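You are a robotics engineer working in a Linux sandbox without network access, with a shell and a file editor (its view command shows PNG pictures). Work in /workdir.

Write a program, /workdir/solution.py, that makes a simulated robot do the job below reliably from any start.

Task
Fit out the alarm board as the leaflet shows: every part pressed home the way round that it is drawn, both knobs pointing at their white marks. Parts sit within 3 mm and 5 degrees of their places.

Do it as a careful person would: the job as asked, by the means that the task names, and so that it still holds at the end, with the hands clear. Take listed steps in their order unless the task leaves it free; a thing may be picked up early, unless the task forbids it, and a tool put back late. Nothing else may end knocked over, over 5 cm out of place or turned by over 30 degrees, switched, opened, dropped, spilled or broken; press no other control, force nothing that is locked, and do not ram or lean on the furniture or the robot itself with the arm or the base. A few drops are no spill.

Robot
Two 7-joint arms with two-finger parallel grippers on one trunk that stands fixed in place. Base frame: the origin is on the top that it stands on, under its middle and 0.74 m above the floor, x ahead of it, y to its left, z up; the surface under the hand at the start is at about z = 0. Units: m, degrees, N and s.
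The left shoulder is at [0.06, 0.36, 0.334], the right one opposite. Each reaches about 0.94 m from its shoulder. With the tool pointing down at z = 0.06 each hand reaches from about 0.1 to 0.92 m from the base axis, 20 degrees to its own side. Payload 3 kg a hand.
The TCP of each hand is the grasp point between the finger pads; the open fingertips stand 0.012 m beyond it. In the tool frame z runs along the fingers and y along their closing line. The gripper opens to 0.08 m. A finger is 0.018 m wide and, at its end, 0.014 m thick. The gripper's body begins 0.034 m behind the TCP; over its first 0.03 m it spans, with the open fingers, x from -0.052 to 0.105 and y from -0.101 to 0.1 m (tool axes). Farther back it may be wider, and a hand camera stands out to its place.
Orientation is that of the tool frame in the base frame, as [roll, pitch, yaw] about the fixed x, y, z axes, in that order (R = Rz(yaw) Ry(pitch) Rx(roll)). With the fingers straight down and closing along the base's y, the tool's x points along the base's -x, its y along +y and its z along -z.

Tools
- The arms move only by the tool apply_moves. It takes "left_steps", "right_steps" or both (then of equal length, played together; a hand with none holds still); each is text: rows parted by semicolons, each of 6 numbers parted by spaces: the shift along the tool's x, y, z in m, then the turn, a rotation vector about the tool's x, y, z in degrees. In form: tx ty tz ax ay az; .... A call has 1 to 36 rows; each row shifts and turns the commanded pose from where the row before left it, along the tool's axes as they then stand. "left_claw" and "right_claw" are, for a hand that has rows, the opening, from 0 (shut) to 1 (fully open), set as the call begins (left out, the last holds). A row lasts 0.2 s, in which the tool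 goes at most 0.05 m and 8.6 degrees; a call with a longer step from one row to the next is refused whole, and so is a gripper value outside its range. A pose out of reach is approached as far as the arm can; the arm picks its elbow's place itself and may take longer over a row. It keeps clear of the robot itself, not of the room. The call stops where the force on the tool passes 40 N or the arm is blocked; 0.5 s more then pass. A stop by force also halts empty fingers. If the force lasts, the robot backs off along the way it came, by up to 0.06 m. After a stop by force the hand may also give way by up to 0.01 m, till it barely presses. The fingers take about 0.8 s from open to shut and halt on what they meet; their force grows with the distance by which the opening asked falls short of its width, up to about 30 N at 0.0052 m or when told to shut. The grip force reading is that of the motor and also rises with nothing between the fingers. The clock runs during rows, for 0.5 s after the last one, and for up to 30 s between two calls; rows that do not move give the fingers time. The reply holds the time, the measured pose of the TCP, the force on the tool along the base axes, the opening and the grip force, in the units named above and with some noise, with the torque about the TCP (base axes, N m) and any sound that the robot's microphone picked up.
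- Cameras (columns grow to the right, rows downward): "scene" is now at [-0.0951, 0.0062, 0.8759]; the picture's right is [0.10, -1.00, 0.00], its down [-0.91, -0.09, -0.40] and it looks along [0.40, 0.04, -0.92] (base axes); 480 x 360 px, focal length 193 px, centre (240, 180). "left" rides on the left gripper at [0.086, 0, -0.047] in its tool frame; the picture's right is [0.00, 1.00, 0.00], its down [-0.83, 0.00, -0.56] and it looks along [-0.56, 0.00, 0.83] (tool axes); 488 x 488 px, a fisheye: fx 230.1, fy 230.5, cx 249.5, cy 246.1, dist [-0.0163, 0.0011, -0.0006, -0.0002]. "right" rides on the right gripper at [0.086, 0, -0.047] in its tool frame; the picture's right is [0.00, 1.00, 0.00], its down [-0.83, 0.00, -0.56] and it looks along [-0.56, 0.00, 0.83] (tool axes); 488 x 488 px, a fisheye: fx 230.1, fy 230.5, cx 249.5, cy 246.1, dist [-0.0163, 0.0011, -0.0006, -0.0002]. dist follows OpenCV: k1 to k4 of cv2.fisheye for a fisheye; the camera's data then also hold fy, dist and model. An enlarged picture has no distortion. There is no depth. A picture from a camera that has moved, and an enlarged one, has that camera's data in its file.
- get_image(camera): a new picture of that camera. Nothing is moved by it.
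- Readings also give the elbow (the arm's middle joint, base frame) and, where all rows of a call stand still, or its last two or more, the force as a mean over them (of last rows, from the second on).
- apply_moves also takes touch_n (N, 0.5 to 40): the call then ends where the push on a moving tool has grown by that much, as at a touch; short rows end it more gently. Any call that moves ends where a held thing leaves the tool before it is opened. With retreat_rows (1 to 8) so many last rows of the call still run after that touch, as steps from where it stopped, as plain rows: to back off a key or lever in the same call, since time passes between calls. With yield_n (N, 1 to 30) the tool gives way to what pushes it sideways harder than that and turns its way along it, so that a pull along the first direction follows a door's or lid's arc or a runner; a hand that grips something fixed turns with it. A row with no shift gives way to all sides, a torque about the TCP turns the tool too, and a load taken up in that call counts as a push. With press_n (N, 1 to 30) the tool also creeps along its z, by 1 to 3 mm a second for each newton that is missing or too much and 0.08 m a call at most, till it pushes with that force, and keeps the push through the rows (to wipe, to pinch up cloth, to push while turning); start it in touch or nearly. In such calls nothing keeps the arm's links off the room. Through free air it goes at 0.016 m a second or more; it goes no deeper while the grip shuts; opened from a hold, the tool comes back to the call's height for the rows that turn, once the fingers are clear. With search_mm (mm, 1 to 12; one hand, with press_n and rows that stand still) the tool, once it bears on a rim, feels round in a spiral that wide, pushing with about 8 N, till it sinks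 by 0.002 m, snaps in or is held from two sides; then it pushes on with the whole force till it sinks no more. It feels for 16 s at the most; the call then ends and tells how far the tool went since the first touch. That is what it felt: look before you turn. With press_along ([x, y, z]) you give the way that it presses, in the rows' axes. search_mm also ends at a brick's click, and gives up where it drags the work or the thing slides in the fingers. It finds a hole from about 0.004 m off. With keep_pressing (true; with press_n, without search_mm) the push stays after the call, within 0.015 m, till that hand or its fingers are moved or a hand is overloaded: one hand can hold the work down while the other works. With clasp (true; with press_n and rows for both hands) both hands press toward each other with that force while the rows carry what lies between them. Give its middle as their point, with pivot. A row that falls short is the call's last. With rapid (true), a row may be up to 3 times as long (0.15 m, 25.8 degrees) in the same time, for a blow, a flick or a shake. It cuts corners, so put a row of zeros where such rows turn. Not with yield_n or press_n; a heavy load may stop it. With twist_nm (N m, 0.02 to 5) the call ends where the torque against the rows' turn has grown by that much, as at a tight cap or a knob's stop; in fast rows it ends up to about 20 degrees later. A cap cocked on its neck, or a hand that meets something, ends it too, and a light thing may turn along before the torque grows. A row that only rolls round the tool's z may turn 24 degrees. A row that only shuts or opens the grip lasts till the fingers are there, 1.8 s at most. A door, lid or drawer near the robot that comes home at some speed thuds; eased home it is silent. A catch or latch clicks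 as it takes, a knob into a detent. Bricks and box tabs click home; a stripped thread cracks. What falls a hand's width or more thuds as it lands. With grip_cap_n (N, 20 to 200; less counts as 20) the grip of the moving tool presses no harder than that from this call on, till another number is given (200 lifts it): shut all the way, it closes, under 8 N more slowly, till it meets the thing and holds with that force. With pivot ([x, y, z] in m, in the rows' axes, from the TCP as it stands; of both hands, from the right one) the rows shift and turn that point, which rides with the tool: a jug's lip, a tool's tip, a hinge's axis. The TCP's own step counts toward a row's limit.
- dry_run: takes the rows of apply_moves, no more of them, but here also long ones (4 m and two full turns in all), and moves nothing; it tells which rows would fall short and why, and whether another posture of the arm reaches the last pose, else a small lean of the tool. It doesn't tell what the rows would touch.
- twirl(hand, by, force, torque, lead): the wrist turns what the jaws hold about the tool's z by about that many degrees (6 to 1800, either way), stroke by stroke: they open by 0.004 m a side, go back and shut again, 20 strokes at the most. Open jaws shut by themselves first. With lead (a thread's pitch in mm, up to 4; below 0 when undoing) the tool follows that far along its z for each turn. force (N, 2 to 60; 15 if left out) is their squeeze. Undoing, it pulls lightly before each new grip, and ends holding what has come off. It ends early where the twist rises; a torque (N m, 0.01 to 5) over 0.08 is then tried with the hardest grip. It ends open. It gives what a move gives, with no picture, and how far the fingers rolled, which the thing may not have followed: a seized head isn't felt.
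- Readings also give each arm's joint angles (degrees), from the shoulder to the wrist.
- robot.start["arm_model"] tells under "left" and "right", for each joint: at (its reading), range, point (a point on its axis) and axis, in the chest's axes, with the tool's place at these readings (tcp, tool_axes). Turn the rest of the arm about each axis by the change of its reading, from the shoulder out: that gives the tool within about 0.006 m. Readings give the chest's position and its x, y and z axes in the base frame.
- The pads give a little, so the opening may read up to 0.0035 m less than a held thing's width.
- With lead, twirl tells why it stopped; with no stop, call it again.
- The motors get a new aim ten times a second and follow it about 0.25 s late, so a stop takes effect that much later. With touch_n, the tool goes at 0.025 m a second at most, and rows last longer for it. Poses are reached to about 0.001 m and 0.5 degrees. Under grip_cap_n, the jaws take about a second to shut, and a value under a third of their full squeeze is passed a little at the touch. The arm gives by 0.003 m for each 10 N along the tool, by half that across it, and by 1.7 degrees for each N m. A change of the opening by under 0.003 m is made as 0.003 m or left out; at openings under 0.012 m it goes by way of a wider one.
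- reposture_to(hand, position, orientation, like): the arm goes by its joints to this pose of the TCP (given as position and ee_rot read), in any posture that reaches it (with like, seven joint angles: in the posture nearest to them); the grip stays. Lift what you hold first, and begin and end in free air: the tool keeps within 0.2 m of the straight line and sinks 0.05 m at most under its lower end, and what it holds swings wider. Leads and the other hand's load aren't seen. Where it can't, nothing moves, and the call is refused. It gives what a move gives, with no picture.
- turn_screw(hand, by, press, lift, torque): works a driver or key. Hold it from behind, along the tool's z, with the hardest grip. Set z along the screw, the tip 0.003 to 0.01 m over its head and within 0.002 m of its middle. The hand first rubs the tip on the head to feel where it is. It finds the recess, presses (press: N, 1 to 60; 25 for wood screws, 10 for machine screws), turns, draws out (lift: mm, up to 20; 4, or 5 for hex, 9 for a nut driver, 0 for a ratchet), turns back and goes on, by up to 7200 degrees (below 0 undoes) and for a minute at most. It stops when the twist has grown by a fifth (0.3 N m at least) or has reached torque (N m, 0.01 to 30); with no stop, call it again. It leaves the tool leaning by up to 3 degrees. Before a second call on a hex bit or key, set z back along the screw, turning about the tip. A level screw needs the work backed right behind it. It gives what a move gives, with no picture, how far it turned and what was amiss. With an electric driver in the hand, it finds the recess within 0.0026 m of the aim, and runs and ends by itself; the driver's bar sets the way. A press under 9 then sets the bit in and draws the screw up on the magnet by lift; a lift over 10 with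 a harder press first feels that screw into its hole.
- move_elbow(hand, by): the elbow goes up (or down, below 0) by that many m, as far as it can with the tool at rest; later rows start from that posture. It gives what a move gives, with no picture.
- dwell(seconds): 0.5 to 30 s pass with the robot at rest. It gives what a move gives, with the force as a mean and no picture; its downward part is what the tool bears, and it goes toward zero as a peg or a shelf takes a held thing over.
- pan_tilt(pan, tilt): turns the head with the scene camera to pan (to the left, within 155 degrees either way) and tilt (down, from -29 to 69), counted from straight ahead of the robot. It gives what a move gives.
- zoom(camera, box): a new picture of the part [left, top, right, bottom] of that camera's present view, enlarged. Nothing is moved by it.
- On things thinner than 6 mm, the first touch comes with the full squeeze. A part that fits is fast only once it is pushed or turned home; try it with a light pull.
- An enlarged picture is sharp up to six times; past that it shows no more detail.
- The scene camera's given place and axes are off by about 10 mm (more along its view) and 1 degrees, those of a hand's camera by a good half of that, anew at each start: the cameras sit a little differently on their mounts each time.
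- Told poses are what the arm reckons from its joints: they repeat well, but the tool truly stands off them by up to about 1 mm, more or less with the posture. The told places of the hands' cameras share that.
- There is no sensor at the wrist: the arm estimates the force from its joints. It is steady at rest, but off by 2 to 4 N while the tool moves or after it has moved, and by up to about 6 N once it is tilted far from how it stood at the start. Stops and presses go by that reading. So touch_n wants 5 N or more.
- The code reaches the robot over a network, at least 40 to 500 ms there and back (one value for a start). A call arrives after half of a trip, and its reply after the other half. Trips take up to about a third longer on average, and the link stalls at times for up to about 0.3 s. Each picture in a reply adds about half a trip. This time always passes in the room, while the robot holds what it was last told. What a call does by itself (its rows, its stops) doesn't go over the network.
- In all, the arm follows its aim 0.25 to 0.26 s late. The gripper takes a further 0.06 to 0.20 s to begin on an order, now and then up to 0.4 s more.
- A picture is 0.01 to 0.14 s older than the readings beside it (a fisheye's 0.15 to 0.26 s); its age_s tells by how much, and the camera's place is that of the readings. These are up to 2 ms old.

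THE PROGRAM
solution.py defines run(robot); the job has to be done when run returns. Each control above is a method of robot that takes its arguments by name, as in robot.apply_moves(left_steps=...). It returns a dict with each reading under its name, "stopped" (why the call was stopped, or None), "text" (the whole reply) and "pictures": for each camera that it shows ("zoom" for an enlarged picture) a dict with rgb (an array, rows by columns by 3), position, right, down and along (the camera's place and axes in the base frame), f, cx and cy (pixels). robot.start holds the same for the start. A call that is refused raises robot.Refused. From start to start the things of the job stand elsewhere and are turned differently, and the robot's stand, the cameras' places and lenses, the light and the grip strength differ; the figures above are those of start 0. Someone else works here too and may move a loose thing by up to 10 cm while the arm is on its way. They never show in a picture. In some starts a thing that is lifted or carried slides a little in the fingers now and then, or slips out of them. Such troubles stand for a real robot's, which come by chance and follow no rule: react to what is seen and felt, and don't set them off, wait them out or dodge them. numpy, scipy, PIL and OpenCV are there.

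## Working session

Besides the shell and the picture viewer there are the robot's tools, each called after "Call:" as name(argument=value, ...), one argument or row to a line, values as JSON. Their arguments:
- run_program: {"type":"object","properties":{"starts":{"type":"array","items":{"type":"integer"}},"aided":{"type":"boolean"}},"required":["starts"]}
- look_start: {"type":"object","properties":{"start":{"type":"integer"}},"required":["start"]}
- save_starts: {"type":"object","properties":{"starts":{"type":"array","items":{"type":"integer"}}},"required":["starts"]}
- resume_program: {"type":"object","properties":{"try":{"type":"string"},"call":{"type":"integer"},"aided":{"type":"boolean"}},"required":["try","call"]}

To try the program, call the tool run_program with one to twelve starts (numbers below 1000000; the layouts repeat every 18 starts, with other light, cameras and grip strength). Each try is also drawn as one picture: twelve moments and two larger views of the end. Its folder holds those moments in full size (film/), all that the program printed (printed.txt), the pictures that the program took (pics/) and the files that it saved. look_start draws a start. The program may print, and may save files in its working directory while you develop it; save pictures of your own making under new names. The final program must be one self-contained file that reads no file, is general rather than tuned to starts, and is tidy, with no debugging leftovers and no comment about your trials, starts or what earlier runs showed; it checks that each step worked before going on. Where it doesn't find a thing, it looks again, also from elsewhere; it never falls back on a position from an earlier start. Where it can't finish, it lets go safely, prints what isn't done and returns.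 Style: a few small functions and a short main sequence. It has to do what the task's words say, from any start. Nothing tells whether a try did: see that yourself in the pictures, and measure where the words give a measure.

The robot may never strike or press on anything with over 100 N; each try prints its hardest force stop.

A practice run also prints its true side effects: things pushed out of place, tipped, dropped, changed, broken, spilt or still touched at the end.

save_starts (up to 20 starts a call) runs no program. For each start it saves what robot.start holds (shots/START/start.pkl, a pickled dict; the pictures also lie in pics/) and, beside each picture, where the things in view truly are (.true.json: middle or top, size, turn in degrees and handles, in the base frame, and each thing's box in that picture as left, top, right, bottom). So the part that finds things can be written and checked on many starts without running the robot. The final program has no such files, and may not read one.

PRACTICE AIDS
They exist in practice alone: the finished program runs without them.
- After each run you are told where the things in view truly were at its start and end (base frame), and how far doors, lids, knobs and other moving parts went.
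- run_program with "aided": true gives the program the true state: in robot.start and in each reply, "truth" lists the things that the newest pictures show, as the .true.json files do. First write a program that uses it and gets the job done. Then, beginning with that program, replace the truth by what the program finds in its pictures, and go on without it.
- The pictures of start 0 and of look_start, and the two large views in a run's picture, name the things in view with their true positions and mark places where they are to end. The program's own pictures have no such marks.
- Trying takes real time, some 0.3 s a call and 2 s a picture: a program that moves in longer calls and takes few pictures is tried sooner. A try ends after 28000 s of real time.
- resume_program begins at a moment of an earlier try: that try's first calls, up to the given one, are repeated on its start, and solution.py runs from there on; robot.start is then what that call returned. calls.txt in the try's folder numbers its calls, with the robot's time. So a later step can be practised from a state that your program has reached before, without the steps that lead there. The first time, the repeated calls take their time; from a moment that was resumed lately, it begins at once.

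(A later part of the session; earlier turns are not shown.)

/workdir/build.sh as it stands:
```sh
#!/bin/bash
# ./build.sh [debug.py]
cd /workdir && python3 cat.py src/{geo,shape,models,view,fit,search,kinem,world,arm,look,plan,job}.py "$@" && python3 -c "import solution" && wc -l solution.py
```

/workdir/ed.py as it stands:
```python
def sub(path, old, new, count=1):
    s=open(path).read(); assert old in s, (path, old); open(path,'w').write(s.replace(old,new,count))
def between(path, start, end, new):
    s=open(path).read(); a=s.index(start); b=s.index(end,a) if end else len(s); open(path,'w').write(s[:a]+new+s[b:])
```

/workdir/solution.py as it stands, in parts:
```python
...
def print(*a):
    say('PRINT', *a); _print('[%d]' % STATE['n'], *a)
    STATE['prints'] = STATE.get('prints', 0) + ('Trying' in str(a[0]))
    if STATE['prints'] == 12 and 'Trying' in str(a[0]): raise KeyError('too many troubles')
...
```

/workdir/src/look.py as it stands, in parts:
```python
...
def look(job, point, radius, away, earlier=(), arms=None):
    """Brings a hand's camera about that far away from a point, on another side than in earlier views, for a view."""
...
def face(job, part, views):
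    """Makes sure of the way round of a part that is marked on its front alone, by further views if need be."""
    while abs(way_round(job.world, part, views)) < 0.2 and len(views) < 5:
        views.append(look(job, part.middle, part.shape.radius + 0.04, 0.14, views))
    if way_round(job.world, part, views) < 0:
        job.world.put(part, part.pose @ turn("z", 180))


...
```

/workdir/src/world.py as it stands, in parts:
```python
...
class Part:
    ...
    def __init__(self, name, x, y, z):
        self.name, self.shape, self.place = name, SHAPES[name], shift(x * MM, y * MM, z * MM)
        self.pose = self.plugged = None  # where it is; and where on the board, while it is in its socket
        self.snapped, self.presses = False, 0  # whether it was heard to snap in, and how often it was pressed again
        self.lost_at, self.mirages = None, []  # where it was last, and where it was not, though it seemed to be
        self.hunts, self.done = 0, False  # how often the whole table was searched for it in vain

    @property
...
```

```bash
cd /workdir && sed -n '337,400p' runs/033_start326/trace.txt | cut -c1-210; echo; grep -B8 -A3 "did not get through" runs/033_start323/trace.txt | cut -c1-200;  grep -B6 -A1 "did not get through" runs/033_start329/trace.txt | cut -c1-200
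```

```text
[1072] DROPPED knob [ 400. -580.  0.]
[1072] PRINT Trying again: let fall on purpose
[1081] overview ([53, 34, 53, 79, 67, 79, 79, 62, 79], [[535.3 -57.9  0. ][ -0.  -0. -92.4], [334.6 -79.9  0. ][ 0.  0. -88.5], [356. 191.  0.][ -0.  -0. -90.1], [ 355.7 -329.9  0. ][ -0. -0. -90.]], walls, 726
[1096] refit (board, [86], [334. -80.1 -0.2][ 0.  -0. -88.4]) 0s
[1096] refit (tray, [95], [354.8 191.2 -1.5][ -0.2  0.1 -90.1]) 0s
[1096] refit (tray, [84], [ 354.2 -329.3  -1.1][ -0.1  0.4 -90.1]) 0s
[1096] find_parts ([], dis[424 161 14] smo[ 425 -355  16] ter[291 140 15] kno[ 82 181 10] kno[ 411 -590  10] red[ 176 -337  6] yel[ 251 -366  10] gre[ 285 -275  11]) 9s
[1096] ===== knob
[1112] locate (0.80, [ 82.4, 180.9,  8.1])) 3s
[1112] settle (knob, np.True_, [93, 94, 73, 64, 94, 92, 73, 89, 66, 78, 62, 53], ([ 82.4, 180.9,  8.1]), up, [0.01, -0.0, 1.0], yaw -35.9)) 3s
[1112] choose_grasp (right, q, [ 27., 43., 54., 128., -63., 32., 14.]), tip, [-0.5, 0.3, 4. ]), in-part 9, world 9, w 20.0) 2s
[1121]  apply_moves {touch_n: 9} z 16.6 F [-1.2, 0.1, 1.2] 
[1122] take_hold ([96], width 19.4) 0s
[1125] check_hold (True, [96, 96, 96, 95], [ 1.4 1. -0.6][ 0.1 0. -0.6], w 19.4) 0s
[1125] choose_seat ([ 52.,  8.,  5., 157., -0.,  5., -4.]), 0) 0s
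[1129] check_hold (True, [90, 90, 90, 90], [ 0. -0.  0.1][-0.1 -0.1 0.2], w 19.4) 0s
[1131] refit (board, [89], [333.8 -80.5  0.4][ -0.  -0.2 -88.5]) 0s
[1134] check_hold (True, [91, 92, 91, 92], [-0.1 -0. -0. ][ 0.1 0.1 -0.1], w 19.4) 0s
[1136] refit (board, [84], [334. -80.  0.1][ 0.1 -0. -88.4]) 0s
[1138]  apply_moves {touch_n: 6} z 46.9 F [-1.7, 0.5, 0.4] stopped in row 3 (right hand): the force on the tool changed by as much as was asked; the commanded pose now lies on the rows lin
[1139]  apply_moves {press_n: 25} z 36.1 F [-2.3, -1.3, 26.4] snap 
[1140]  pressed True knob tool-home [1.5 0.4 1.1][-0. -0.1 0.2] F [ -1.2  3.1 -10.6] w 19.2
[1144] refit (board, [87], [333.1 -81.  0.5][ -0.  -0.2 -88.1]) 0s
[1144] is_home (knob, np.False_, [89], [ 0. , -0.2, 0.6, -9.9])) 0s
[1144] ===== knob
[1153] refit (board, [89], [333.2 -80.6  0.1][ -0.1 -0. -87.9]) 0s
[1153] locate (0.60, [284.5, -4.5, 29.6])) 4s
[1153] settle (knob, np.True_, [52, 45, 37, 29, 80, 74, 71, 64, 51, 55, 56, 62], ([284.5, -4.5, 29.6]), up, [0.02, 0.0, 1.0], yaw -100.8)) 4s
[1153] refit (board, [87], [333.3 -80.6  0.1][ -0.1 -0. -87.9]) 0s
[1153] is_home (knob, np.False_, [80], [ 0.4, -0. ,  1.3, -13. ])) 0s
[1153] choose_grasp (right, q, [ 52.,  9.,  5., 152., -4., 21., 12.]), tip, [-0., 0., 4.]), in-part 0, world 1, w 20.0) 9s
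[1160]  apply_moves {touch_n: 9} z 37.8 F [-1.5, 1.4, 1.4] 
[1161] take_hold ([86], width 19.4) 0s
[1166] refit (board, [91], [332.8 -80.4  0.1][ -0.  -0.1 -87.9]) 0s
[1166] is_home (knob, np.True_, [88], [ 0.1, -0. , 0.7, -0.1])) 0s
[1166] ===== yellow key
[1183] refit (tray, [98], [ 354.8 -329.4  -1.4][ 0.2 -0.2 -90. ]) 0s
[1183] locate (0.27, [ 251.8, -366.2,  10.5])) 8s
[1183] settle (yellow key, np.True_, [94, 94, 94, 94, 94, 94, 94, 94, 94, 94, 94, 94], ([ 251.8, -366.2,  10.5]), up, [-0.0, -0.0, 1.0], yaw -149.2)) 8s
[1183] choose_grasp (left, q, [ 37., 75., 61., 71., -58., 64., -53.]), tip, [0.2, 0. , 4.5]), in-part 8, world 8, w 16.0) 1s
[1192]  apply_moves {touch_n: 9} z 20.9 F [2.0, 0.8, -1.2] 
[1193] take_hold ([94], width 15.5) 0s
[1196] check_hold (True, [98, 98, 98, 97], [ 0.3 -0.3 -0.5][ 0.1 -0.1 -0.2], w 15.5) 0s
[1196] choose_seat ([ 52., 19., 10., 138., -0., 16., -26.]), 0) 0s
[1200] check_hold (True, [84, 84, 83, 84], [ 0.1 -0.1 -0.1][-0.  0.  0.1], w 15.5) 0s
[1202] refit (board, [89], [333.6 -80.3 -0.2][ 0.  -0.1 -87.9]) 0s
[1205] check_hold (True, [93, 93, 93, 90], [ 0.5 0.1 -0.5][ 0. -0.2 -0. ], w 15.5) 0s
[1207] refit (board, [83], [333.7 -80.6 -0. ][ 0.  -0. -87.9]) 0s
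[1209]  apply_moves {touch_n: 6} z 39.0 F [0.0, 0.2, 0.1] stopped in row 8 (left hand): the force on the tool changed by as much as was asked; the commanded pose now lies on the rows line
[1210]  apply_moves {press_n: 25} z 33.1 F [-3.0, 5.2, 25.5] snap 
[1211]  pressed True yellow key tool-home [ 1. -0.3 1.8][ 0.1 -0.3 0.2] F [ 3.1 -1.4 -12.1] w 15.5
[1215] refit (board, [89], [333.1 -80.3 -0.2][ 0.  -0.1 -88.1]) 0s
[1215] is_home (yellow key, np.True_, [95], [ 0. , -0.2, 0.5, -0. ])) 0s
[1215] ===== green key
[1225] refit (tray, [92], [ 355.3 -329.3  -0.8][ 0.1 -0.3 -90.1]) 0s
[1225] locate (0.34, [ 284.7, -274.1,  10.7])) 2s
[1225] settle (green key, np.True_, [95, 95, 93, 88, 91, 91, 91, 91, 92, 92, 92, 92], ([ 284.7, -274.1,  10.7]), up, [0.0, 0.0, 1.0], yaw 90.2)) 2s
[1225] choose_grasp (left, q, [62., 42., 9., 96., -3., 44., 71.]), tip, [0. , 0.1, 4.5]), in-part 4, world 4, w 16.0) 2s
[1233]  apply_moves {touch_n: 9} z 20.9 F [0.2, 1.3, -1.4] 
[1234] take_hold ([89], width 15.5) 0s
[1237] check_hold (True, [93, 93, 93, 93], [ 0.5 -0.4 -0.6][ 0.1 -0.2 -0. ], w 15.5) 0s
[1237] choose_seat ([ 59., 24.,  6., 125., -8., 35., -17.]), 1) 0s
[1241] check_hold (True, [93, 92, 92, 93], [ 0.3 -0.1 -0.3][0.1 0. 0.1], w 15.5) 0s
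[1243] refit (board, [92], [333.3 -80.2 -0.2][ -0.  0. -88.1]) 0s

[453] settle (motion sensor, np.True_, [79, 79, 42, 50, 79, 43, 31, 50, 17, 21, 16, 20], ([ 427.1, -336.1,  18.7]), up, [0.01, 0.01, 1.0], yaw -0.2)) 4s
[453] locate (0.91, [ 406.7, -382.1,  12.6])) 4s
[453] settle (terminal block, np.True_, [86, 81, 33, 21, 86, 81, 71, 56, 69, 56, 71, 48], ([ 406.7, -382.1,  12.6]), up, [1.0, -0.0, 0.0], yaw 147.7)) 4s
[453] choose_grasp (left, q, [61., 64., 3., 54., -4., 62., 34.]), tip, [-4. , -0. , 15.2]), in-part 0, world 1, w 21.0) 1s
[462]  apply_moves {touch_n: 9} z 31.5 F [0.8, 0.3, 0.6] 
[463] take_hold ([87], width 20.2) 1s
[464]  apply_moves {} z 86.1 F [1.7, 0.2, 0.6] stopped in row 5 (left hand): the held thing left the tool; the commanded pose is now the measured one
[464]  arrive off [ 0.3 -0.4 0.9][-0.2 -0.3 0. ] [61. 63. 2. 56. -3. 61. 34.]
[464] PRINT Trying again: the left hand did not get through
[474] overview ([57, 37, 57, 82, 58, 82, 67, 45, 69], [[ 535.1 -102.5  0. ][ -0.  -0. -90.2], [ 330.6 -170.   0. ][ 0.  0. -80.8], [358.4 90.8  0. ][ -0.  -0. -90.1], [ 359.8 -432.3  0. ][ 0.  0. -90.
[489] refit (board, [88], [ 330.4 -170.  -0.1][ -0.  -0. -80.7]) 0s
[489] refit (tray, [94], [355.9 90.5 -0.5][ -0.2  0. -90. ]) 0s
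--
[1032] choose_pinch (right, q, [-31.,  3., -3., 162., -11., 51., -5.]), tip, [ 0.2, -13.8,  6.7]), y, [-1.0, -0.02, 0.0], world 36, w 16.0) 3s
[1040]  apply_moves {touch_n: 9} z 21.8 F [0.1, -0.2, 0.2] 
[1041] take_hold ([93], width 15.3) 0s
[1044] check_hold (True, [91, 92, 91, 89], [1.3 0.1 1.4][ 0.7 -6.7 -1. ], w 15.3) 0s
[1044] choose_rest ([-29., 12., -2., 150., 19., 63.,  7.]), [ 307.5, -456.7,  22.5]), slant 47, up 4) 3s
[1047] check_hold (True, [94, 95, 93, 90], [ 0.2 0.1 -0.4][0. 0.5 0.2], w 15.3) 0s
[1048]  apply_moves {} z 31.7 F [-0.6, 0.2, 5.0] stopped in row 5 (right hand): the force on the tool passed its limit at 40 N (the readings are from after the stop); the commande
[1048]  arrive off [ 3.4 -0.2 -4.4][-0.1 0.3 -0.2] [-29. 21. -1. 148. 21. 57.  4.]
[1048] PRINT Trying again: the right hand did not get through
[1057] overview ([54, 38, 54, 82, 58, 82, 71, 47, 72], [[524.7 -99.8  0. ][ -0.  -0. -90.1], [ 330.5 -169.4  0. ][ 0.  0. -80.8], [358.4 90.8  0. ][ -0.  -0. -90.1], [ 360.2 -432.7  0. ][ 0.  0. -90.]
[1072] refit (board, [88], [ 330.5 -169.3  -0.1][ -0.  0. -80.7]) 0s
[1072] refit (tray, [95], [355.9 90.5 -0.5][ -0.2  0. -90. ]) 0s
[709] face after 3 0.39
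[709] choose_grasp (right, q, [ -9.,  6.,  5., 161.,  -6.,  13., -185.]), tip, [ 0., 0., 13.]), in-part 0, world 1, w 16.0) 5s
[716]  apply_moves {touch_n: 9} z 24.6 F [2.5, -0.6, 0.6] 
[717] take_hold ([95], width 15.0) 0s
[718]  apply_moves {} z 79.9 F [1.8, -0.9, -0.4] stopped in row 5 (right hand): the held thing left the tool; the commanded pose is now the measured one
[718]  arrive off [-0.1 -1.  0.4][-0.4 -0.2 0. ] [ -13.  6.  8. 161.  -6.  14. -185.]
[718] PRINT Trying again: the right hand did not get through
[726] overview ([54, 34, 54, 78, 62, 77, 87, 66, 87], [[531.8 73.3  0. ][ -0.  -0. -90.5], [315.7 22.8  0. ][ -0.  -0. -109.3], [359. 291.  0.][ -0.  -0. -90.1], [ 358.1 -230.7  0. ][ 0.  0. -90.]], w
```

```bash
cd /workdir && python3 - <<'E'
from ed import *
sub('src/look.py', "views)) < 0.2 and len(views) < 5", "views)) < 0.25 and len(views) < 5")
sub('src/world.py', '''        self.hunts, self.done = 0, False  # how often the whole table was searched for it in vain
''', '''        self.hunts = 0  # how often the whole table was searched for it in vain
        self.done = False
''')
E
./build.sh && awk 'length>120' solution.py && diff runs/032_start300/solution.py solution.py; rm -rf runs/032_start305/pics
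```

```text
1908 solution.py
813a814
>         self.hunts = 0  # how often the whole table was searched for it in vain
848c849,857
<         return Terrain(self.ground, [(TRUNK, np.eye(4)), *self.things(without)])
---
>         """The heights of everything but one part. A cloth that this part lies on is no higher than its underside."""
>         ground = self.ground.copy()
>         if without is not None and without.pose is not None:
>             reach = without.shape.radius + 0.025
>             patch = ground[tuple(map(slice, *(FLAT.cells(without.middle + side, 1) for side in (-reach, reach))))]
>             cloth = (patch > 0) & (patch < 1)
>             if 2 * cloth.sum() > cloth.size:
>                 patch[cloth] = patch[cloth].clip(max=max(lowest(without.pose, without.shape.corners), 0) + 2 * MM)
>         return Terrain(ground, [(TRUNK, np.eye(4)), *self.things(without)])
1202,1203c1211,1212
<     """Looks for a part where it was last or behind the shoulders, then on the board, then all over the table."""
<     likely = np.array([[0.15, -0.36, 0], [0.15, 0.36, 0]] if part.lost_at is None else [part.lost_at])
---
>     """Looks for a part where it was last, behind the shoulders, on the board and all over. Gives close views of it."""
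>     likely = np.array([part.lost_at] * (part.lost_at is not None) + [[0.15, -0.36, 0], [0.15, 0.36, 0]])
1206c1215,1216
<     for step, subject in [*((scan, spot) for spot in likely), (comb, part), *((scan, spot) for spot in spots)]:
---
>     steps = [*((scan, spot) for spot in likely), (comb, part), *((scan, spot) for spot in spots)]
>     for step, subject in steps if part.hunts < 3 else ():
1209,1211c1219,1222
<         if part.pose is not None:
<             return
<     part.mirages = []
---
>             if part.pose is not None:
>                 return examine(job, part)
>         part.pose = part.plugged = None
>     part.mirages, part.hunts = [], part.hunts + 1
1281c1292,1293
<             share *= (corners[:, 2] - terrain.height(corners, -4).clip(max=0.014)).min() > -3 * MM
---
>             floor = terrain.height(corners, -4).clip(max=0.014) * (world.ground[terrain.cells(corners, 1)] == 0)
>             share *= (corners[:, 2] - floor).min() > -3 * MM
1302a1315,1329
> def way_round(world, part, views):
>     """How clearly the best of some views speaks for a part's pose; below 0, for that pose turned half round."""
>     shape, others, turned = part.shape, world.things(without=part), part.pose @ turn("z", 180)
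>     return max((crispness(shape, part.pose, [view], others) - crispness(shape, turned, [view], others)
>                 for view in views), key=abs)
> 
> 
> def face(job, part, views):
>     """Makes sure of the way round of a part that is marked on its front alone, by further views if need be."""
>     while abs(way_round(job.world, part, views)) < 0.25 and len(views) < 5:
>         views.append(look(job, part.middle, part.shape.radius + 0.04, 0.14, views))
>     if way_round(job.world, part, views) < 0:
>         job.world.put(part, part.pose @ turn("z", 180))
> 
> 
1317a1345,1346
>     if part.name == "terminal block" and part.plugged is None:
>         face(job, part, views)
1625d1653
<         arm.part.lost_at, arm.part = arm.pose[:3, 3], None
1678c1706
<         leeway = 0.004 if check_hold(job, arm) else 0.025
---
>         leeway = 0.004 if check_hold(job, arm) and not job.unsure else 0.025
1794,1796c1822
<     if part.pose is None:
<         hunt(job, part)
<     views = examine(job, part)
---
>     views = hunt(job, part) if part.pose is None else examine(job, part)
1809a1836,1838
>         if arm.part:
>             arm.part.lost_at = arm.pose[:3, 3]
>             arm.grip(0)
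```

Call:
run_program(
  starts=[312,313,314,315,316,317,318,320,321,324,325,341],
)

```text
start 312: the program ran to its end; ended at 1589 s after 861 calls; force stops 0; side effects: none; picture: runs/034_start312/film.png
truly, at the start (base frame, m): alarm board middle [0.383, 0.089, 0.016], turned 94.0 degrees; memory chip middle [0.318, 0.289, 0.011], turned -111.0 degrees; controller module middle [0.305, 0.406, 0.013], turned -118.0 degrees; blue relay middle [0.563, 0.406, 0.009], turned 125.0 degrees; round siren middle [0.33, -0.15, 0.017], turned -68.0 degrees; display module middle [0.425, 0.31, 0.014], turned -90.0 degrees; motion sensor middle [0.397, -0.128, 0.019], turned 93.0 degrees; smoke sensor middle [0.425, -0.205, 0.018], turned -90.0 degrees; green terminal block middle [0.381, -0.209, 0.013], turned 164.0 degrees; pointer knob middle [0.253, 0.351, 0.013], turned 139.0 degrees; beige parts tray middle [0.355, 0.34, 0.007], turned -90.0 degrees; orange t-shirt middle [0.375, 0.616, 0.007], its own corners (two of the hem, then the upper outer ends) [[0.237, 0.484, 0.011], [0.512, 0.483, 0.011], [0.422, 0.592, 0.005], [0.328, 0.594, 0.005]], the middle of its top edge [0.375, 0.505, 0.006], 44% lying open; alarm leaflet middle [0.6, 0.098, 0.133], turned -89.0 degrees; grey parts tray middle [0.355, -0.18, 0.007], turned -90.0 degrees
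truly, at the end (base frame, m): alarm board middle [0.379, 0.086, 0.016], turned 94.0 degrees; memory chip middle [0.382, 0.074, 0.021], turned 94.0 degrees; controller module middle [0.386, 0.019, 0.023], turned 93.0 degrees; blue relay middle [0.379, 0.119, 0.027], turned -86.0 degrees; round siren middle [0.376, 0.16, 0.027], turned -86.0 degrees; display module middle [0.339, 0.031, 0.023], turned 94.0 degrees; motion sensor middle [0.332, 0.107, 0.029], turned 94.0 degrees; smoke sensor middle [0.328, 0.157, 0.027], turned 94.0 degrees; green terminal block middle [0.419, 0.175, 0.027], turned 94.0 degrees; pointer knob middle [0.431, 0.012, 0.029], turned 93.0 degrees; pointer knob middle [0.428, 0.05, 0.029], turned 95.0 degrees; red key top middle [0.426, 0.083, 0.025], turned 95.0 degrees; yellow key top middle [0.424, 0.113, 0.025], turned -176.0 degrees; green key top middle [0.422, 0.143, 0.025], turned -86.0 degrees
All parts are home.

start 313: the program ran to its end; ended at 1413 s after 796 calls; force stops 5, the hardest at 40 N; side effects: none; picture: runs/034_start313/film.png
truly, at the start (base frame, m): alarm board middle [0.261, 0.004, 0.016], turned 180.0 degrees; memory chip middle [0.401, 0.196, 0.011], turned 165.0 degrees; controller module middle [0.466, 0.388, 0.013], turned 4.0 degrees; blue relay middle [0.295, 0.375, 0.014], turned -148.0 degrees; round siren middle [0.326, -0.146, 0.017], turned 146.0 degrees; display module middle [0.388, 0.296, 0.013], turned -114.0 degrees; motion sensor middle [0.436, -0.095, 0.014], turned 56.0 degrees; smoke sensor middle [0.43, -0.227, 0.017], turned 180.0 degrees; green terminal block middle [0.355, -0.255, 0.018], turned -90.0 degrees; pointer knob middle [0.285, 0.3, 0.013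], turned -90.0 degrees; pointer knob middle [0.284, 0.212, 0.013], turned -134.0 degrees; red key top middle [0.28, -0.145, 0.011], turned -150.0 degrees; green key top middle [0.278, -0.316, 0.011], turned -43.0 degrees; alarm leaflet middle [0.61, -0.004, 0.133], turned -88.0 degrees; beige parts tray middle [0.355, 0.29, 0.007], turned -90.0 degrees; grey parts tray middle [0.355, -0.23, 0.007], turned -90.0 degrees
truly, at the end (base frame, m): alarm board middle [0.257, -0.002, 0.016], turned 180.0 degrees; memory chip middle [0.269, 0.0, 0.022], turned 180.0 degrees; controller module middle [0.325, 0.0, 0.023], turned -180.0 degrees; blue relay middle [0.224, 0.0, 0.027], turned 180.0 degrees; round siren middle [0.183, 0.001, 0.027], turned 179.0 degrees; display module middle [0.309, -0.046, 0.024], turned 180.0 degrees; motion sensor middle [0.233, -0.048, 0.029], turned 180.0 degrees; smoke sensor middle [0.183, -0.047, 0.027], turned 180.0 degrees; green terminal block middle [0.172, 0.045, 0.027], turned 179.0 degrees; pointer knob middle [0.336, 0.044, 0.029], turned -179.0 degrees; pointer knob middle [0.298, 0.044, 0.029], turned 179.0 degrees; red key top middle [0.264, 0.044, 0.025], turned -91.0 degrees; yellow key top middle [0.234, 0.044, 0.025], turned -91.0 degrees; green key top middle [0.204, 0.045, 0.025], turned -90.0 degrees
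All parts are home.

start 314: the program ran to its end; ended at 1551 s after 894 calls; force stops 3, the hardest at 40 N; side effects: none; picture: runs/034_start314/film.png
truly, at the start (base frame, m): alarm board middle [0.357, -0.155, 0.016], turned -100.0 degrees; memory chip middle [0.469, 0.157, 0.011], turned -103.0 degrees; controller module middle [0.383, 0.0, 0.013], turned 178.0 degrees; blue relay middle [0.31, 0.157, 0.014], turned -101.0 degrees; round siren middle [0.348, -0.398, 0.017], turned 96.0 degrees; display module middle [0.421, 0.068, 0.014], turned -91.0 degrees; motion sensor middle [0.389, -0.36, 0.019], turned 103.0 degrees; smoke sensor middle [0.425, -0.455, 0.018], turned -90.0 degrees; green terminal block middle [0.355, -0.455, 0.018], turned -90.0 degrees; pointer knob middle [0.281, 0.045, 0.013], turned -91.0 degrees; red key top middle [0.263, -0.511, 0.011], turned -166.0 degrees; yellow key top middle [0.239, -0.464, 0.011], turned 115.0 degrees; green key top middle [0.223, -0.553, 0.006], turned -167.0 degrees; alarm leaflet middle [0.633, -0.22, 0.133], turned -90.0 degrees; grey parts tray middle [0.355, -0.43, 0.007], turned -90.0 degrees; beige parts tray middle [0.352, 0.099, 0.007], turned -91.0 degrees
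truly, at the end (base frame, m): alarm board middle [0.351, -0.152, 0.016], turned -100.0 degrees; memory chip middle [0.352, -0.14, 0.022], turned -101.0 degrees; controller module middle [0.361, -0.085, 0.023], turned -100.0 degrees; blue relay middle [0.344, -0.184, 0.027], turned -100.0 degrees; round siren middle [0.336, -0.225, 0.027], turned 79.0 degrees; display module middle [0.404, -0.109, 0.023], turned -101.0 degrees; motion sensor middle [0.392, -0.184, 0.029], turned -100.0 degrees; smoke sensor middle [0.384, -0.233, 0.027], turned -100.0 degrees; green terminal block middle [0.291, -0.229, 0.027], turned -100.0 degrees; pointer knob middle [0.313, -0.105, 0.029], turned -101.0 degrees; pointer knob middle [0.32, -0.068, 0.029], turned -101.0 degrees; red key top middle [0.307, -0.138, 0.025], turned -10.0 degrees; yellow key top middle [0.302, -0.168, 0.025], turned 80.0 degrees; green key top middle [0.297, -0.197, 0.025], turned -10.0 degrees
Trying again: the motion sensor is not where it was
All parts are home.

start 315: the program ran to its end; ended at 1676 s after 955 calls; force stops 4, the hardest at 40 N; side effects: none; picture: runs/034_start315/film.png
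truly, at the start (base frame, m): alarm board middle [0.265, 0.034, 0.016], turned -32.0 degrees; memory chip middle [0.409, 0.327, 0.011], turned -26.0 degrees; controller module middle [0.31, 0.238, 0.013], turned 34.0 degrees; blue relay middle [0.415, 0.414, 0.012], turned 158.0 degrees; round siren middle [0.366, -0.136, 0.017], turned 173.0 degrees; display module middle [0.437, 0.225, 0.014], turned -144.0 degrees; motion sensor middle [0.425, -0.175, 0.02], turned -90.0 degrees; smoke sensor middle [0.401, -0.227, 0.017], turned -156.0 degrees; green terminal block middle [0.307, -0.237, 0.013], turned -55.0 degrees; green key top middle [0.282, -0.156, 0.011], turned -141.0 degrees; alarm leaflet middle [0.62, 0.083, 0.133], turned -87.0 degrees; beige parts tray middle [0.355, 0.29, 0.007], turned -90.0 degrees; grey parts tray middle [0.355, -0.23, 0.007], turned -90.0 degrees; orange t-shirt middle [0.374, 0.567, 0.007], its own corners (two of the hem, then the upper outer ends) [[0.237, 0.434, 0.011], [0.512, 0.434, 0.011], [0.422, 0.542, 0.005], [0.327, 0.544, 0.005]], the middle of its top edge [0.375, 0.455, 0.006], 44% lying open
truly, at the end (base frame, m): alarm board middle [0.263, 0.037, 0.016], turned -31.0 degrees; memory chip middle [0.252, 0.042, 0.022], turned -31.0 degrees; controller module middle [0.204, 0.071, 0.023], turned -31.0 degrees; blue relay middle [0.291, 0.018, 0.027], turned -32.0 degrees; round siren middle [0.326, -0.003, 0.027], turned -118.0 degrees; display module middle [0.242, 0.101, 0.023], turned -31.0 degrees; motion sensor middle [0.308, 0.064, 0.029], turned -31.0 degrees; smoke sensor middle [0.35, 0.038, 0.027], turned -31.0 degrees; green terminal block middle [0.313, -0.047, 0.027], turned -31.0 degrees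; pointer knob middle [0.173, 0.038, 0.029], turned -31.0 degrees; pointer knob middle [0.205, 0.018, 0.029], turned -30.0 degrees; red key top middle [0.234, 0.001, 0.025], turned 149.0 degrees; yellow key top middle [0.26, -0.015, 0.025], turned -121.0 degrees; green key top middle [0.286, -0.03, 0.025], turned -121.0 degrees
Trying again: it is not where it was
All parts are home.

start 316: the program ran to its end; ended at 1490 s after 910 calls; force stops 0; side effects: none; picture: runs/034_start316/film.png
truly, at the start (base frame, m): alarm board middle [0.278, -0.013, 0.016], turned -118.0 degrees; memory chip middle [0.299, 0.327, 0.011], turned 47.0 degrees; controller module middle [0.326, 0.188, 0.014], turned -90.0 degrees; blue relay middle [0.361, 0.298, 0.014], turned 119.0 degrees; round siren middle [0.336, -0.193, 0.017], turned 44.0 degrees; display module middle [0.396, 0.21, 0.014], turned -90.0 degrees; motion sensor middle [0.416, -0.256, 0.019], turned -97.0 degrees; smoke sensor middle [0.425, -0.305, 0.018], turned -90.0 degrees; green terminal block middle [0.329, -0.287, 0.013], turned 91.0 degrees; pointer knob middle [0.25, 0.26, 0.013], turned 127.0 degrees; pointer knob middle [0.256, 0.186, 0.013], turned -90.0 degrees; red key top middle [0.25, -0.316, 0.011], turned 15.0 degrees; yellow key top middle [0.186, -0.292, 0.006], turned 86.0 degrees; green key top middle [0.277, -0.267, 0.011], turned 91.0 degrees; alarm leaflet middle [0.622, 0.047, 0.133], turned -87.0 degrees; grey parts tray middle [0.355, -0.28, 0.007], turned -90.0 degrees
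truly, at the end (base frame, m): alarm board middle [0.275, -0.011, 0.016], turned -119.0 degrees; memory chip middle [0.279, 0.0, 0.022], turned -119.0 degrees; controller module middle [0.306, 0.049, 0.023], turned -119.0 degrees; blue relay middle [0.257, -0.039, 0.027], turned -119.0 degrees; round siren middle [0.237, -0.075, 0.027], turned 61.0 degrees; display module middle [0.338, 0.013, 0.023], turned -119.0 degrees; motion sensor middle [0.303, -0.055, 0.029], turned -120.0 degrees; smoke sensor middle [0.279, -0.098, 0.027], turned -119.0 degrees; green terminal block middle [0.193, -0.064, 0.027], turned -119.0 degrees; pointer knob middle [0.254, 0.046, 0.029], turned -117.0 degrees; pointer knob middle [0.272, 0.079, 0.029], turned -119.0 degrees; red key top middle [0.237, 0.016, 0.025], turned 61.0 degrees; yellow key top middle [0.223, -0.01, 0.025], turned -119.0 degrees; green key top middle [0.208, -0.036, 0.025], turned 61.0 degrees
All parts are home.

start 317: the program ran to its end; ended at 1293 s after 857 calls; force stops 2, the hardest at 40 N; side effects: none; picture: runs/034_start317/film.png
truly, at the start (base frame, m): alarm board middle [0.315, -0.07, 0.016], turned -90.0 degrees; memory chip middle [0.401, 0.261, 0.011], turned 13.0 degrees; controller module middle [0.41, 0.308, 0.008], turned 180.0 degrees; blue relay middle [0.31, 0.314, 0.009], turned -1.0 degrees; round siren middle [0.355, -0.216, 0.017], turned 180.0 degrees; display module middle [0.427, 0.193, 0.013], turned 165.0 degrees; motion sensor middle [0.434, -0.175, 0.013], turned -164.0 degrees; smoke sensor middle [0.316, -0.314, 0.017], turned -133.0 degrees; green terminal block middle [0.377, -0.32, 0.013], turned 28.0 degrees; pointer knob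 middle [0.231, 0.104, 0.013], turned 141.0 degrees; red key top middle [0.258, -0.344, 0.011], turned -66.0 degrees; yellow key top middle [0.283, -0.402, 0.011], turned -52.0 degrees; green key top middle [0.285, -0.255, 0.011], turned -90.0 degrees; grey parts tray middle [0.355, -0.31, 0.007], turned -90.0 degrees; alarm leaflet middle [0.624, -0.114, 0.133], turned -88.0 degrees; yellow duster middle [0.328, -0.593, 0.016], its own corners [[0.415, -0.551, 0.001], [0.434, -0.631, 0.013], [0.223, -0.604, 0.001], [0.283, -0.521, 0.002]], 30% lying open
truly, at the end (base frame, m): alarm board middle [0.312, -0.069, 0.016], turned -90.0 degrees; memory chip middle [0.31, -0.057, 0.021], turned -90.0 degrees; controller module middle [0.31, -0.001, 0.023], turned -90.0 degrees; blue relay middle [0.31, -0.102, 0.027], turned -90.0 degrees; round siren middle [0.31, -0.143, 0.027], turned 180.0 degrees; display module middle [0.356, -0.017, 0.023], turned -90.0 degrees; motion sensor middle [0.358, -0.093, 0.029], turned -90.0 degrees; smoke sensor middle [0.358, -0.143, 0.027], turned -90.0 degrees; green terminal block middle [0.266, -0.155, 0.027], turned -90.0 degrees; pointer knob middle [0.266, 0.009, 0.029], turned -90.0 degrees; pointer knob middle [0.266, -0.029, 0.029], turned -92.0 degrees; red key top middle [0.266, -0.063, 0.025], turned 0.0 degrees; yellow key top middle [0.266, -0.093, 0.025], turned 0.0 degrees; green key top middle [0.266, -0.123, 0.025], turned -90.0 degrees
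All parts are home.

start 318: the program ran to its end; ended at 1353 s after 851 calls; force stops 1, the hardest at 40 N; side effects: none; picture: runs/034_start318/film.png
truly, at the start (base frame, m): alarm board middle [0.26, 0.02, 0.016], turned -10.0 degrees; memory chip middle [0.322, 0.362, 0.011], turned -179.0 degrees; controller module middle [0.407, 0.233, 0.014], turned -72.0 degrees; blue relay middle [0.469, 0.293, 0.014], turned 177.0 degrees; round siren middle [0.371, -0.207, 0.017], turned -127.0 degrees; display module middle [0.411, 0.326, 0.014], turned -65.0 degrees; motion sensor middle [0.309, -0.162, 0.019], turned -3.0 degrees; smoke sensor middle [0.331, -0.086, 0.01], turned -1.0 degrees; green terminal block middle [0.355, -0.255, 0.018], turned -90.0 degrees; pointer knob middle [0.203, 0.287, 0.008], turned -44.0 degrees; pointer knob middle [0.251, 0.239, 0.013], turned 62.0 degrees; alarm leaflet middle [0.607, 0.04, 0.133], turned -88.0 degrees; grey parts tray middle [0.355, -0.23, 0.007], turned -90.0 degrees; beige parts tray middle [0.355, 0.29, 0.007], turned -90.0 degrees
truly, at the end (base frame, m): alarm board middle [0.257, 0.016, 0.016], turned -10.0 degrees; memory chip middle [0.245, 0.016, 0.022], turned -9.0 degrees; controller module middle [0.19, 0.026, 0.023], turned -9.0 degrees; blue relay middle [0.289, 0.009, 0.027], turned 171.0 degrees; round siren middle [0.33, 0.002, 0.027], turned -7.0 degrees; display module middle [0.213, 0.068, 0.023], turned -9.0 degrees; motion sensor middle [0.289, 0.058, 0.029], turned -10.0 degrees; smoke sensor middle [0.338, 0.049, 0.027], turned -9.0 degrees; green terminal block middle [0.334, -0.043, 0.027], turned -10.0 degrees; pointer knob middle [0.21, -0.022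, 0.029], turned -11.0 degrees; pointer knob middle [0.173, -0.016, 0.029], turned -10.0 degrees; red key top middle [0.244, -0.028, 0.025], turned 170.0 degrees; yellow key top middle [0.273, -0.033, 0.025], turned -10.0 degrees; green key top middle [0.303, -0.038, 0.025], turned -99.0 degrees
Trying again: the motion sensor is not where it was
All parts are home.

start 320: the program ran to its end; ended at 1493 s after 818 calls; force stops 1, the hardest at 40 N; side effects: none; picture: runs/034_start320/film.png
truly, at the start (base frame, m): alarm board middle [0.264, -0.059, 0.016], turned 6.0 degrees; controller module middle [0.399, 0.235, 0.014], turned -87.0 degrees; blue relay middle [0.315, 0.274, 0.014], turned -4.0 degrees; round siren middle [0.336, -0.315, 0.017], turned -173.0 degrees; display module middle [0.403, 0.088, 0.014], turned 69.0 degrees; motion sensor middle [0.404, -0.302, 0.019], turned -66.0 degrees; smoke sensor middle [0.425, -0.355, 0.018], turned -90.0 degrees; green terminal block middle [0.355, -0.355, 0.018], turned -90.0 degrees; green key top middle [0.285, -0.275, 0.011], turned -90.0 degrees; alarm leaflet middle [0.618, -0.024, 0.133], turned -91.0 degrees; grey parts tray middle [0.355, -0.33, 0.007], turned -90.0 degrees; yellow duster middle [0.328, -0.593, 0.016], its own corners [[0.415, -0.551, 0.001], [0.434, -0.631, 0.013], [0.223, -0.604, 0.001], [0.283, -0.521, 0.002]], 30% lying open; beige parts tray middle [0.341, 0.177, 0.007], turned -96.0 degrees
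truly, at the end (base frame, m): alarm board middle [0.263, -0.058, 0.016], turned 7.0 degrees; memory chip middle [0.251, -0.061, 0.021], turned 7.0 degrees; controller module middle [0.195, -0.068, 0.023], turned 7.0 degrees; blue relay middle [0.296, -0.056, 0.027], turned 7.0 degrees; round siren middle [0.336, -0.051, 0.027], turned -83.0 degrees; display module middle [0.206, -0.02, 0.023], turned 6.0 degrees; motion sensor middle [0.281, -0.009, 0.029], turned 7.0 degrees; smoke sensor middle [0.331, -0.003, 0.027], turned 7.0 degrees; green terminal block middle [0.354, -0.093, 0.027], turned 7.0 degrees; pointer knob middle [0.191, -0.113, 0.029], turned 6.0 degrees; pointer knob middle [0.229, -0.108, 0.029], turned 6.0 degrees; red key top middle [0.262, -0.104, 0.025], turned 97.0 degrees; yellow key top middle [0.292, -0.1, 0.025], turned 97.0 degrees; green key top middle [0.322, -0.097, 0.025], turned 7.0 degrees
All parts are home.

start 321: the program ran to its end; ended at 2137 s after 1267 calls; force stops 4, the hardest at 40 N; side effects: none; picture: runs/034_start321/film.png
truly, at the start (base frame, m): alarm board middle [0.252, -0.004, 0.016], turned -12.0 degrees; memory chip middle [0.249, 0.226, 0.011], turned -120.0 degrees; controller module middle [0.275, 0.327, 0.013], turned 160.0 degrees; blue relay middle [0.406, 0.262, 0.014], turned -7.0 degrees; round siren middle [0.354, -0.14, 0.012], turned -37.0 degrees; display module middle [0.359, 0.212, 0.014], turned -93.0 degrees; motion sensor middle [0.257, -0.139, 0.014], turned -170.0 degrees; smoke sensor middle [0.32, -0.271, 0.017], turned -54.0 degrees; green terminal block middle [0.318, -0.184, 0.014], turned -105.0 degrees; alarm leaflet middle [0.562, -0.01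, 0.133], turned -86.0 degrees; beige parts tray middle [0.291, 0.245, 0.007], turned -93.0 degrees
truly, at the end (base frame, m): alarm board middle [0.25, -0.008, 0.016], turned -12.0 degrees; memory chip middle [0.237, -0.007, 0.021], turned -12.0 degrees; controller module middle [0.183, 0.004, 0.023], turned -12.0 degrees; blue relay middle [0.281, -0.017, 0.027], turned 168.0 degrees; round siren middle [0.322, -0.025, 0.027], turned -13.0 degrees; display module middle [0.208, 0.046, 0.023], turned -12.0 degrees; motion sensor middle [0.283, 0.032, 0.029], turned -12.0 degrees; smoke sensor middle [0.332, 0.021, 0.027], turned -12.0 degrees; green terminal block middle [0.324, -0.071, 0.027], turned -12.0 degrees; pointer knob middle [0.164, -0.037, 0.029], turned -12.0 degrees; pointer knob middle [0.201, -0.045, 0.029], turned -10.0 degrees; red key top middle [0.234, -0.052, 0.025], turned 78.0 degrees; yellow key top middle [0.264, -0.058, 0.025], turned 78.0 degrees; green key top middle [0.293, -0.064, 0.025], turned -12.0 degrees
Trying again: the right arm was stopped on its way
Trying again: the left arm was stopped on its way
Trying again: the fingers missed it
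Trying again: the fingers missed it
Trying again: the fingers missed it
Trying again: the right hand did not get through
Trying again: the left arm was stopped on its way
All parts are home.

start 324: the program ran to its end; ended at 1280 s after 805 calls; force stops 1, the hardest at 40 N; side effects: none; picture: runs/034_start324/film.png
truly, at the start (base frame, m): alarm board middle [0.271, 0.024, 0.016], turned 16.0 degrees; memory chip middle [0.337, 0.283, 0.011], turned 8.0 degrees; controller module middle [0.328, 0.233, 0.014], turned -90.0 degrees; blue relay middle [0.31, 0.364, 0.014], turned 30.0 degrees; round siren middle [0.325, -0.199, 0.017], turned -35.0 degrees; display module middle [0.398, 0.256, 0.014], turned -90.0 degrees; motion sensor middle [0.406, -0.139, 0.019], turned 168.0 degrees; smoke sensor middle [0.392, -0.21, 0.017], turned -82.0 degrees; green terminal block middle [0.42, -0.08, 0.008], turned 137.0 degrees; pointer knob middle [0.244, 0.283, 0.013], turned -166.0 degrees; pointer knob middle [0.21, 0.234, 0.013], turned 105.0 degrees; green key top middle [0.273, -0.307, 0.011], turned -105.0 degrees; alarm leaflet middle [0.607, 0.057, 0.133], turned -93.0 degrees; grey parts tray middle [0.349, -0.229, 0.007], turned -90.0 degrees; beige parts tray middle [0.328, 0.285, 0.007], turned -90.0 degrees
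truly, at the end (base frame, m): alarm board middle [0.269, 0.025, 0.016], turned 16.0 degrees; memory chip middle [0.257, 0.02, 0.021], turned 17.0 degrees; controller module middle [0.204, 0.004, 0.023], turned 16.0 degrees; blue relay middle [0.301, 0.033, 0.027], turned -163.0 degrees; round siren middle [0.34, 0.044, 0.027], turned 16.0 degrees; display module middle [0.206, 0.053, 0.023], turned 16.0 degrees; motion sensor middle [0.278, 0.076, 0.029], turned 16.0 degrees; smoke sensor middle [0.326, 0.09, 0.027], turned 16.0 degrees; green terminal block middle [0.364, 0.005, 0.027], turned 17.0 degrees; pointer knob middle [0.243, -0.03, 0.029], turned 14.0 degrees; pointer knob middle [0.207, -0.041, 0.029], turned 17.0 degrees; red key top middle [0.276, -0.021, 0.025], turned -164.0 degrees; yellow key top middle [0.305, -0.012, 0.025], turned -164.0 degrees; green key top middle [0.333, -0.004, 0.025], turned 16.0 degrees
All parts are home.

start 325: the program ran to its end; ended at 1537 s after 886 calls; force stops 3, the hardest at 40 N; side effects: none; picture: runs/034_start325/film.png
truly, at the start (base frame, m): alarm board middle [0.312, 0.139, 0.016], turned 96.0 degrees; memory chip middle [0.29, 0.384, 0.011], turned 98.0 degrees; controller module middle [0.355, 0.338, 0.014], turned -90.0 degrees; blue relay middle [0.29, 0.446, 0.014], turned -145.0 degrees; round siren middle [0.309, -0.101, 0.017], turned -121.0 degrees; display module middle [0.425, 0.36, 0.014], turned -90.0 degrees; motion sensor middle [0.393, -0.034, 0.019], turned 14.0 degrees; smoke sensor middle [0.425, -0.155, 0.018], turned -90.0 degrees; green terminal block middle [0.394, -0.092, 0.013], turned 162.0 degrees; pointer knob middle [0.24, 0.486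, 0.013], turned 114.0 degrees; pointer knob middle [0.267, 0.316, 0.013], turned -4.0 degrees; red key top middle [0.275, -0.063, 0.011], turned -162.0 degrees; alarm leaflet middle [0.623, 0.052, 0.133], turned -89.0 degrees; beige parts tray middle [0.355, 0.39, 0.007], turned -90.0 degrees; orange t-shirt middle [0.375, 0.666, 0.007], its own corners (two of the hem, then the upper outer ends) [[0.237, 0.534, 0.011], [0.512, 0.533, 0.011], [0.422, 0.642, 0.005], [0.328, 0.644, 0.005]], the middle of its top edge [0.375, 0.555, 0.006], 44% lying open; grey parts tray middle [0.355, -0.13, 0.007], turned -90.0 degrees
truly, at the end (base frame, m): alarm board middle [0.311, 0.133, 0.016], turned 97.0 degrees; memory chip middle [0.315, 0.122, 0.021], turned 97.0 degrees; controller module middle [0.321, 0.066, 0.023], turned 97.0 degrees; blue relay middle [0.309, 0.166, 0.027], turned -83.0 degrees; round siren middle [0.304, 0.207, 0.027], turned -82.0 degrees; display module middle [0.274, 0.077, 0.023], turned 97.0 degrees; motion sensor middle [0.263, 0.152, 0.029], turned 97.0 degrees; smoke sensor middle [0.257, 0.201, 0.027], turned 97.0 degrees; green terminal block middle [0.347, 0.224, 0.027], turned 97.0 degrees; pointer knob middle [0.362, 0.099, 0.029], turned 96.0 degrees; pointer knob middle [0.366, 0.062, 0.029], turned 98.0 degrees; red key top middle [0.358, 0.133, 0.025], turned -84.0 degrees; yellow key top middle [0.354, 0.163, 0.025], turned 7.0 degrees; green key top middle [0.35, 0.193, 0.025], turned -173.0 degrees
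All parts are home.

start 341: the program ran to its end; ended at 1444 s after 878 calls; force stops 2, the hardest at 40 N; side effects: none; picture: runs/034_start341/film.png
truly, at the start (base frame, m): alarm board middle [0.329, -0.171, 0.016], turned -81.0 degrees; memory chip middle [0.471, 0.163, 0.011], turned 80.0 degrees; controller module middle [0.378, 0.125, 0.013], turned -92.0 degrees; blue relay middle [0.318, -0.002, 0.014], turned 151.0 degrees; round siren middle [0.334, -0.35, 0.017], turned -116.0 degrees; display module middle [0.433, 0.006, 0.014], turned 137.0 degrees; motion sensor middle [0.426, -0.337, 0.019], turned 0.0 degrees; smoke sensor middle [0.332, -0.403, 0.017], turned -63.0 degrees; green terminal block middle [0.406, -0.383, 0.013], turned 95.0 degrees; pointer knob middle [0.283, 0.059, 0.013], turned 66.0 degrees; yellow key top middle [0.245, -0.511, 0.011], turned 68.0 degrees; alarm leaflet middle [0.617, -0.104, 0.133], turned -90.0 degrees; grey parts tray middle [0.355, -0.43, 0.007], turned -90.0 degrees; yellow duster middle [0.328, -0.693, 0.016], its own corners [[0.415, -0.651, 0.001], [0.434, -0.731, 0.013], [0.223, -0.704, 0.001], [0.283, -0.621, 0.002]], 30% lying open; beige parts tray middle [0.355, 0.09, 0.007], turned -90.0 degrees
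truly, at the end (base frame, m): alarm board middle [0.328, -0.168, 0.016], turned -81.0 degrees; memory chip middle [0.324, -0.156, 0.021], turned -81.0 degrees; controller module middle [0.315, -0.101, 0.023], turned -81.0 degrees; blue relay middle [0.331, -0.201, 0.027], turned -80.0 degrees; round siren middle [0.338, -0.242, 0.027], turned -81.0 degrees; display module middle [0.363, -0.11, 0.023], turned -81.0 degrees; motion sensor middle [0.377, -0.184, 0.029], turned -80.0 degrees; smoke sensor middle [0.385, -0.234, 0.027], turned -81.0 degrees; green terminal block middle [0.296, -0.261, 0.027], turned -81.0 degrees; pointer knob middle [0.276, -0.136, 0.029], turned -81.0 degrees; pointer knob middle [0.27, -0.099, 0.029], turned -80.0 degrees; red key top middle [0.281, -0.17, 0.025], turned 10.0 degrees; yellow key top middle [0.286, -0.199, 0.025], turned 99.0 degrees; green key top middle [0.291, -0.229, 0.025], turned -81.0 degrees
All parts are home.
```

```bash
cd /workdir && rm -rf runs/034*/pics && python3 - <<'E'
import numpy as np
R={312:"379 86 16 94;382 74 21 94;386 19 23 93;379 119 27 -86;376 160 27 -86;339 31 23 94;332 107 29 94;328 157 27 94;419 175 27 94;431 12 29 93;428 50 29 95;426 83 25 95;424 113 25 -176;422 143 25 -86",
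313:"257 -2 16 180;269 0 22 180;325 0 23 -180;224 0 27 180;183 1 27 179;309 -46 24 180;233 -48 29 180;183 -47 27 180;172 45 27 179;336 44 29 -179;298 44 29 179;264 44 25 -91;234 44 25 -91;204 45 25 -90",
314:"351 -152 16 -100;352 -140 22 -101;361 -85 23 -100;344 -184 27 -100;336 -225 27 79;404 -109 23 -101;392 -184 29 -100;384 -233 27 -100;291 -229 27 -100;320 -68 29 -101;313 -105 29 -101;307 -138 25 -10;302 -168 25 80;297 -197 25 -10",
315:"263 37 16 -31;252 42 22 -31;204 71 23 -31;291 18 27 -32;326 -3 27 -118;242 101 23 -31;308 64 29 -31;350 38 27 -31;313 -47 27 -31;173 38 29 -31;205 18 29 -30;234 1 25 149;260 -15 25 -121;286 -30 25 -121",
316:"275 -11 16 -119;279 0 22 -119;306 49 23 -119;257 -39 27 -119;237 -75 27 61;338 13 23 -119;303 -55 29 -120;279 -98 27 -119;193 -64 27 -119;272 79 29 -119;254 46 29 -117;237 16 25 61;223 -10 25 -119;208 -36 25 61",
317:"312 -69 16 -90;310 -57 21 -90;310 -1 23 -90;310 -102 27 -90;310 -143 27 180;356 -17 23 -90;358 -93 29 -90;358 -143 27 -90;266 -155 27 -90;266 9 29 -90;266 -29 29 -92;266 -63 25 0;266 -93 25 0;266 -123 25 -90",
318:"257 16 16 -10;245 16 22 -9;190 26 23 -9;289 9 27 171;330 2 27 -7;213 68 23 -9;289 58 29 -10;338 49 27 -9;334 -43 27 -10;173 -16 29 -10;210 -22 29 -11;244 -28 25 170;273 -33 25 -10;303 -38 25 -99",
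320:"263 -58 16 7;251 -61 21 7;195 -68 23 7;296 -56 27 7;336 -51 27 -83;206 -20 23 6;281 -9 29 7;331 -3 27 7;354 -93 27 7;191 -113 29 6;229 -108 29 6;262 -104 25 97;292 -100 25 97;322 -97 25 7",
321:"250 -8 16 -12;237 -7 21 -12;183 4 23 -12;281 -17 27 168;322 -25 27 -13;208 46 23 -12;283 32 29 -12;332 21 27 -12;324 -71 27 -12;164 -37 29 -12;201 -45 29 -10;234 -52 25 78;264 -58 25 78;293 -64 25 -12",
324:"269 25 16 16;257 20 21 17;204 4 23 16;301 33 27 -163;340 44 27 16;206 53 23 16;278 76 29 16;326 90 27 16;364 5 27 17;207 -41 29 17;243 -30 29 14;276 -21 25 -164;305 -12 25 -164;333 -4 25 16",
325:"311 133 16 97;315 122 21 97;321 66 23 97;309 166 27 -83;304 207 27 -82;274 77 23 97;263 152 29 97;257 201 27 97;347 224 27 97;366 62 29 98;362 99 29 96;358 133 25 -84;354 163 25 7;350 193 25 -173",
341:"328 -168 16 -81;324 -156 21 -81;315 -101 23 -81;331 -201 27 -80;338 -242 27 -81;363 -110 23 -81;377 -184 29 -80;385 -234 27 -81;296 -261 27 -81;270 -99 29 -80;276 -136 29 -81;281 -170 25 10;286 -199 25 99;291 -229 25 -81"}
S=np.array([(-12,-2,21.5,1),(-68,-2,23,1),(33,-2,27,2),(74,-2,27,4),(-52,44,23,1),(24,46,29,1),(74,46,27,1),(86,-46,27,1),(-78,-46,29,1),(-40,-46,29,1),(-6,-46,25,4),(24,-46,25,4),(54,-46,25,4)])
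for s,t in R.items():
    a=np.array([r.split() for r in t.split(';')],float); b=a[0]; c,n=np.cos(np.radians(b[3])),np.sin(np.radians(b[3]))
    p=(a[1:,:2]-b[:2])@np.array([[c,-n],[n,c]]); per=360/S[:,3]
    print(s,'aside %.1f mm, height %.1f mm, turn %.0f deg'%(np.linalg.norm(p-S[:,:2],axis=1).max(),abs(a[1:,2]-S[:,2]).max(),abs((a[1:,3]-b[3]+per/2)%per-per/2).max()))
E
cmp solution.py runs/034_start321/solution.py && echo same-as-tested
```

```text
312 aside 0.9 mm, height 0.5 mm, turn 1 deg
313 aside 1.4 mm, height 1.0 mm, turn 1 deg
314 aside 1.1 mm, height 0.5 mm, turn 1 deg
315 aside 1.0 mm, height 0.5 mm, turn 3 deg
316 aside 0.9 mm, height 0.5 mm, turn 2 deg
317 aside 0.0 mm, height 0.5 mm, turn 2 deg
318 aside 1.3 mm, height 0.5 mm, turn 3 deg
320 aside 0.8 mm, height 0.5 mm, turn 1 deg
321 aside 1.0 mm, height 0.5 mm, turn 2 deg
324 aside 1.5 mm, height 0.5 mm, turn 2 deg
325 aside 1.0 mm, height 0.5 mm, turn 1 deg
341 aside 1.0 mm, height 0.5 mm, turn 1 deg
same-as-tested
```

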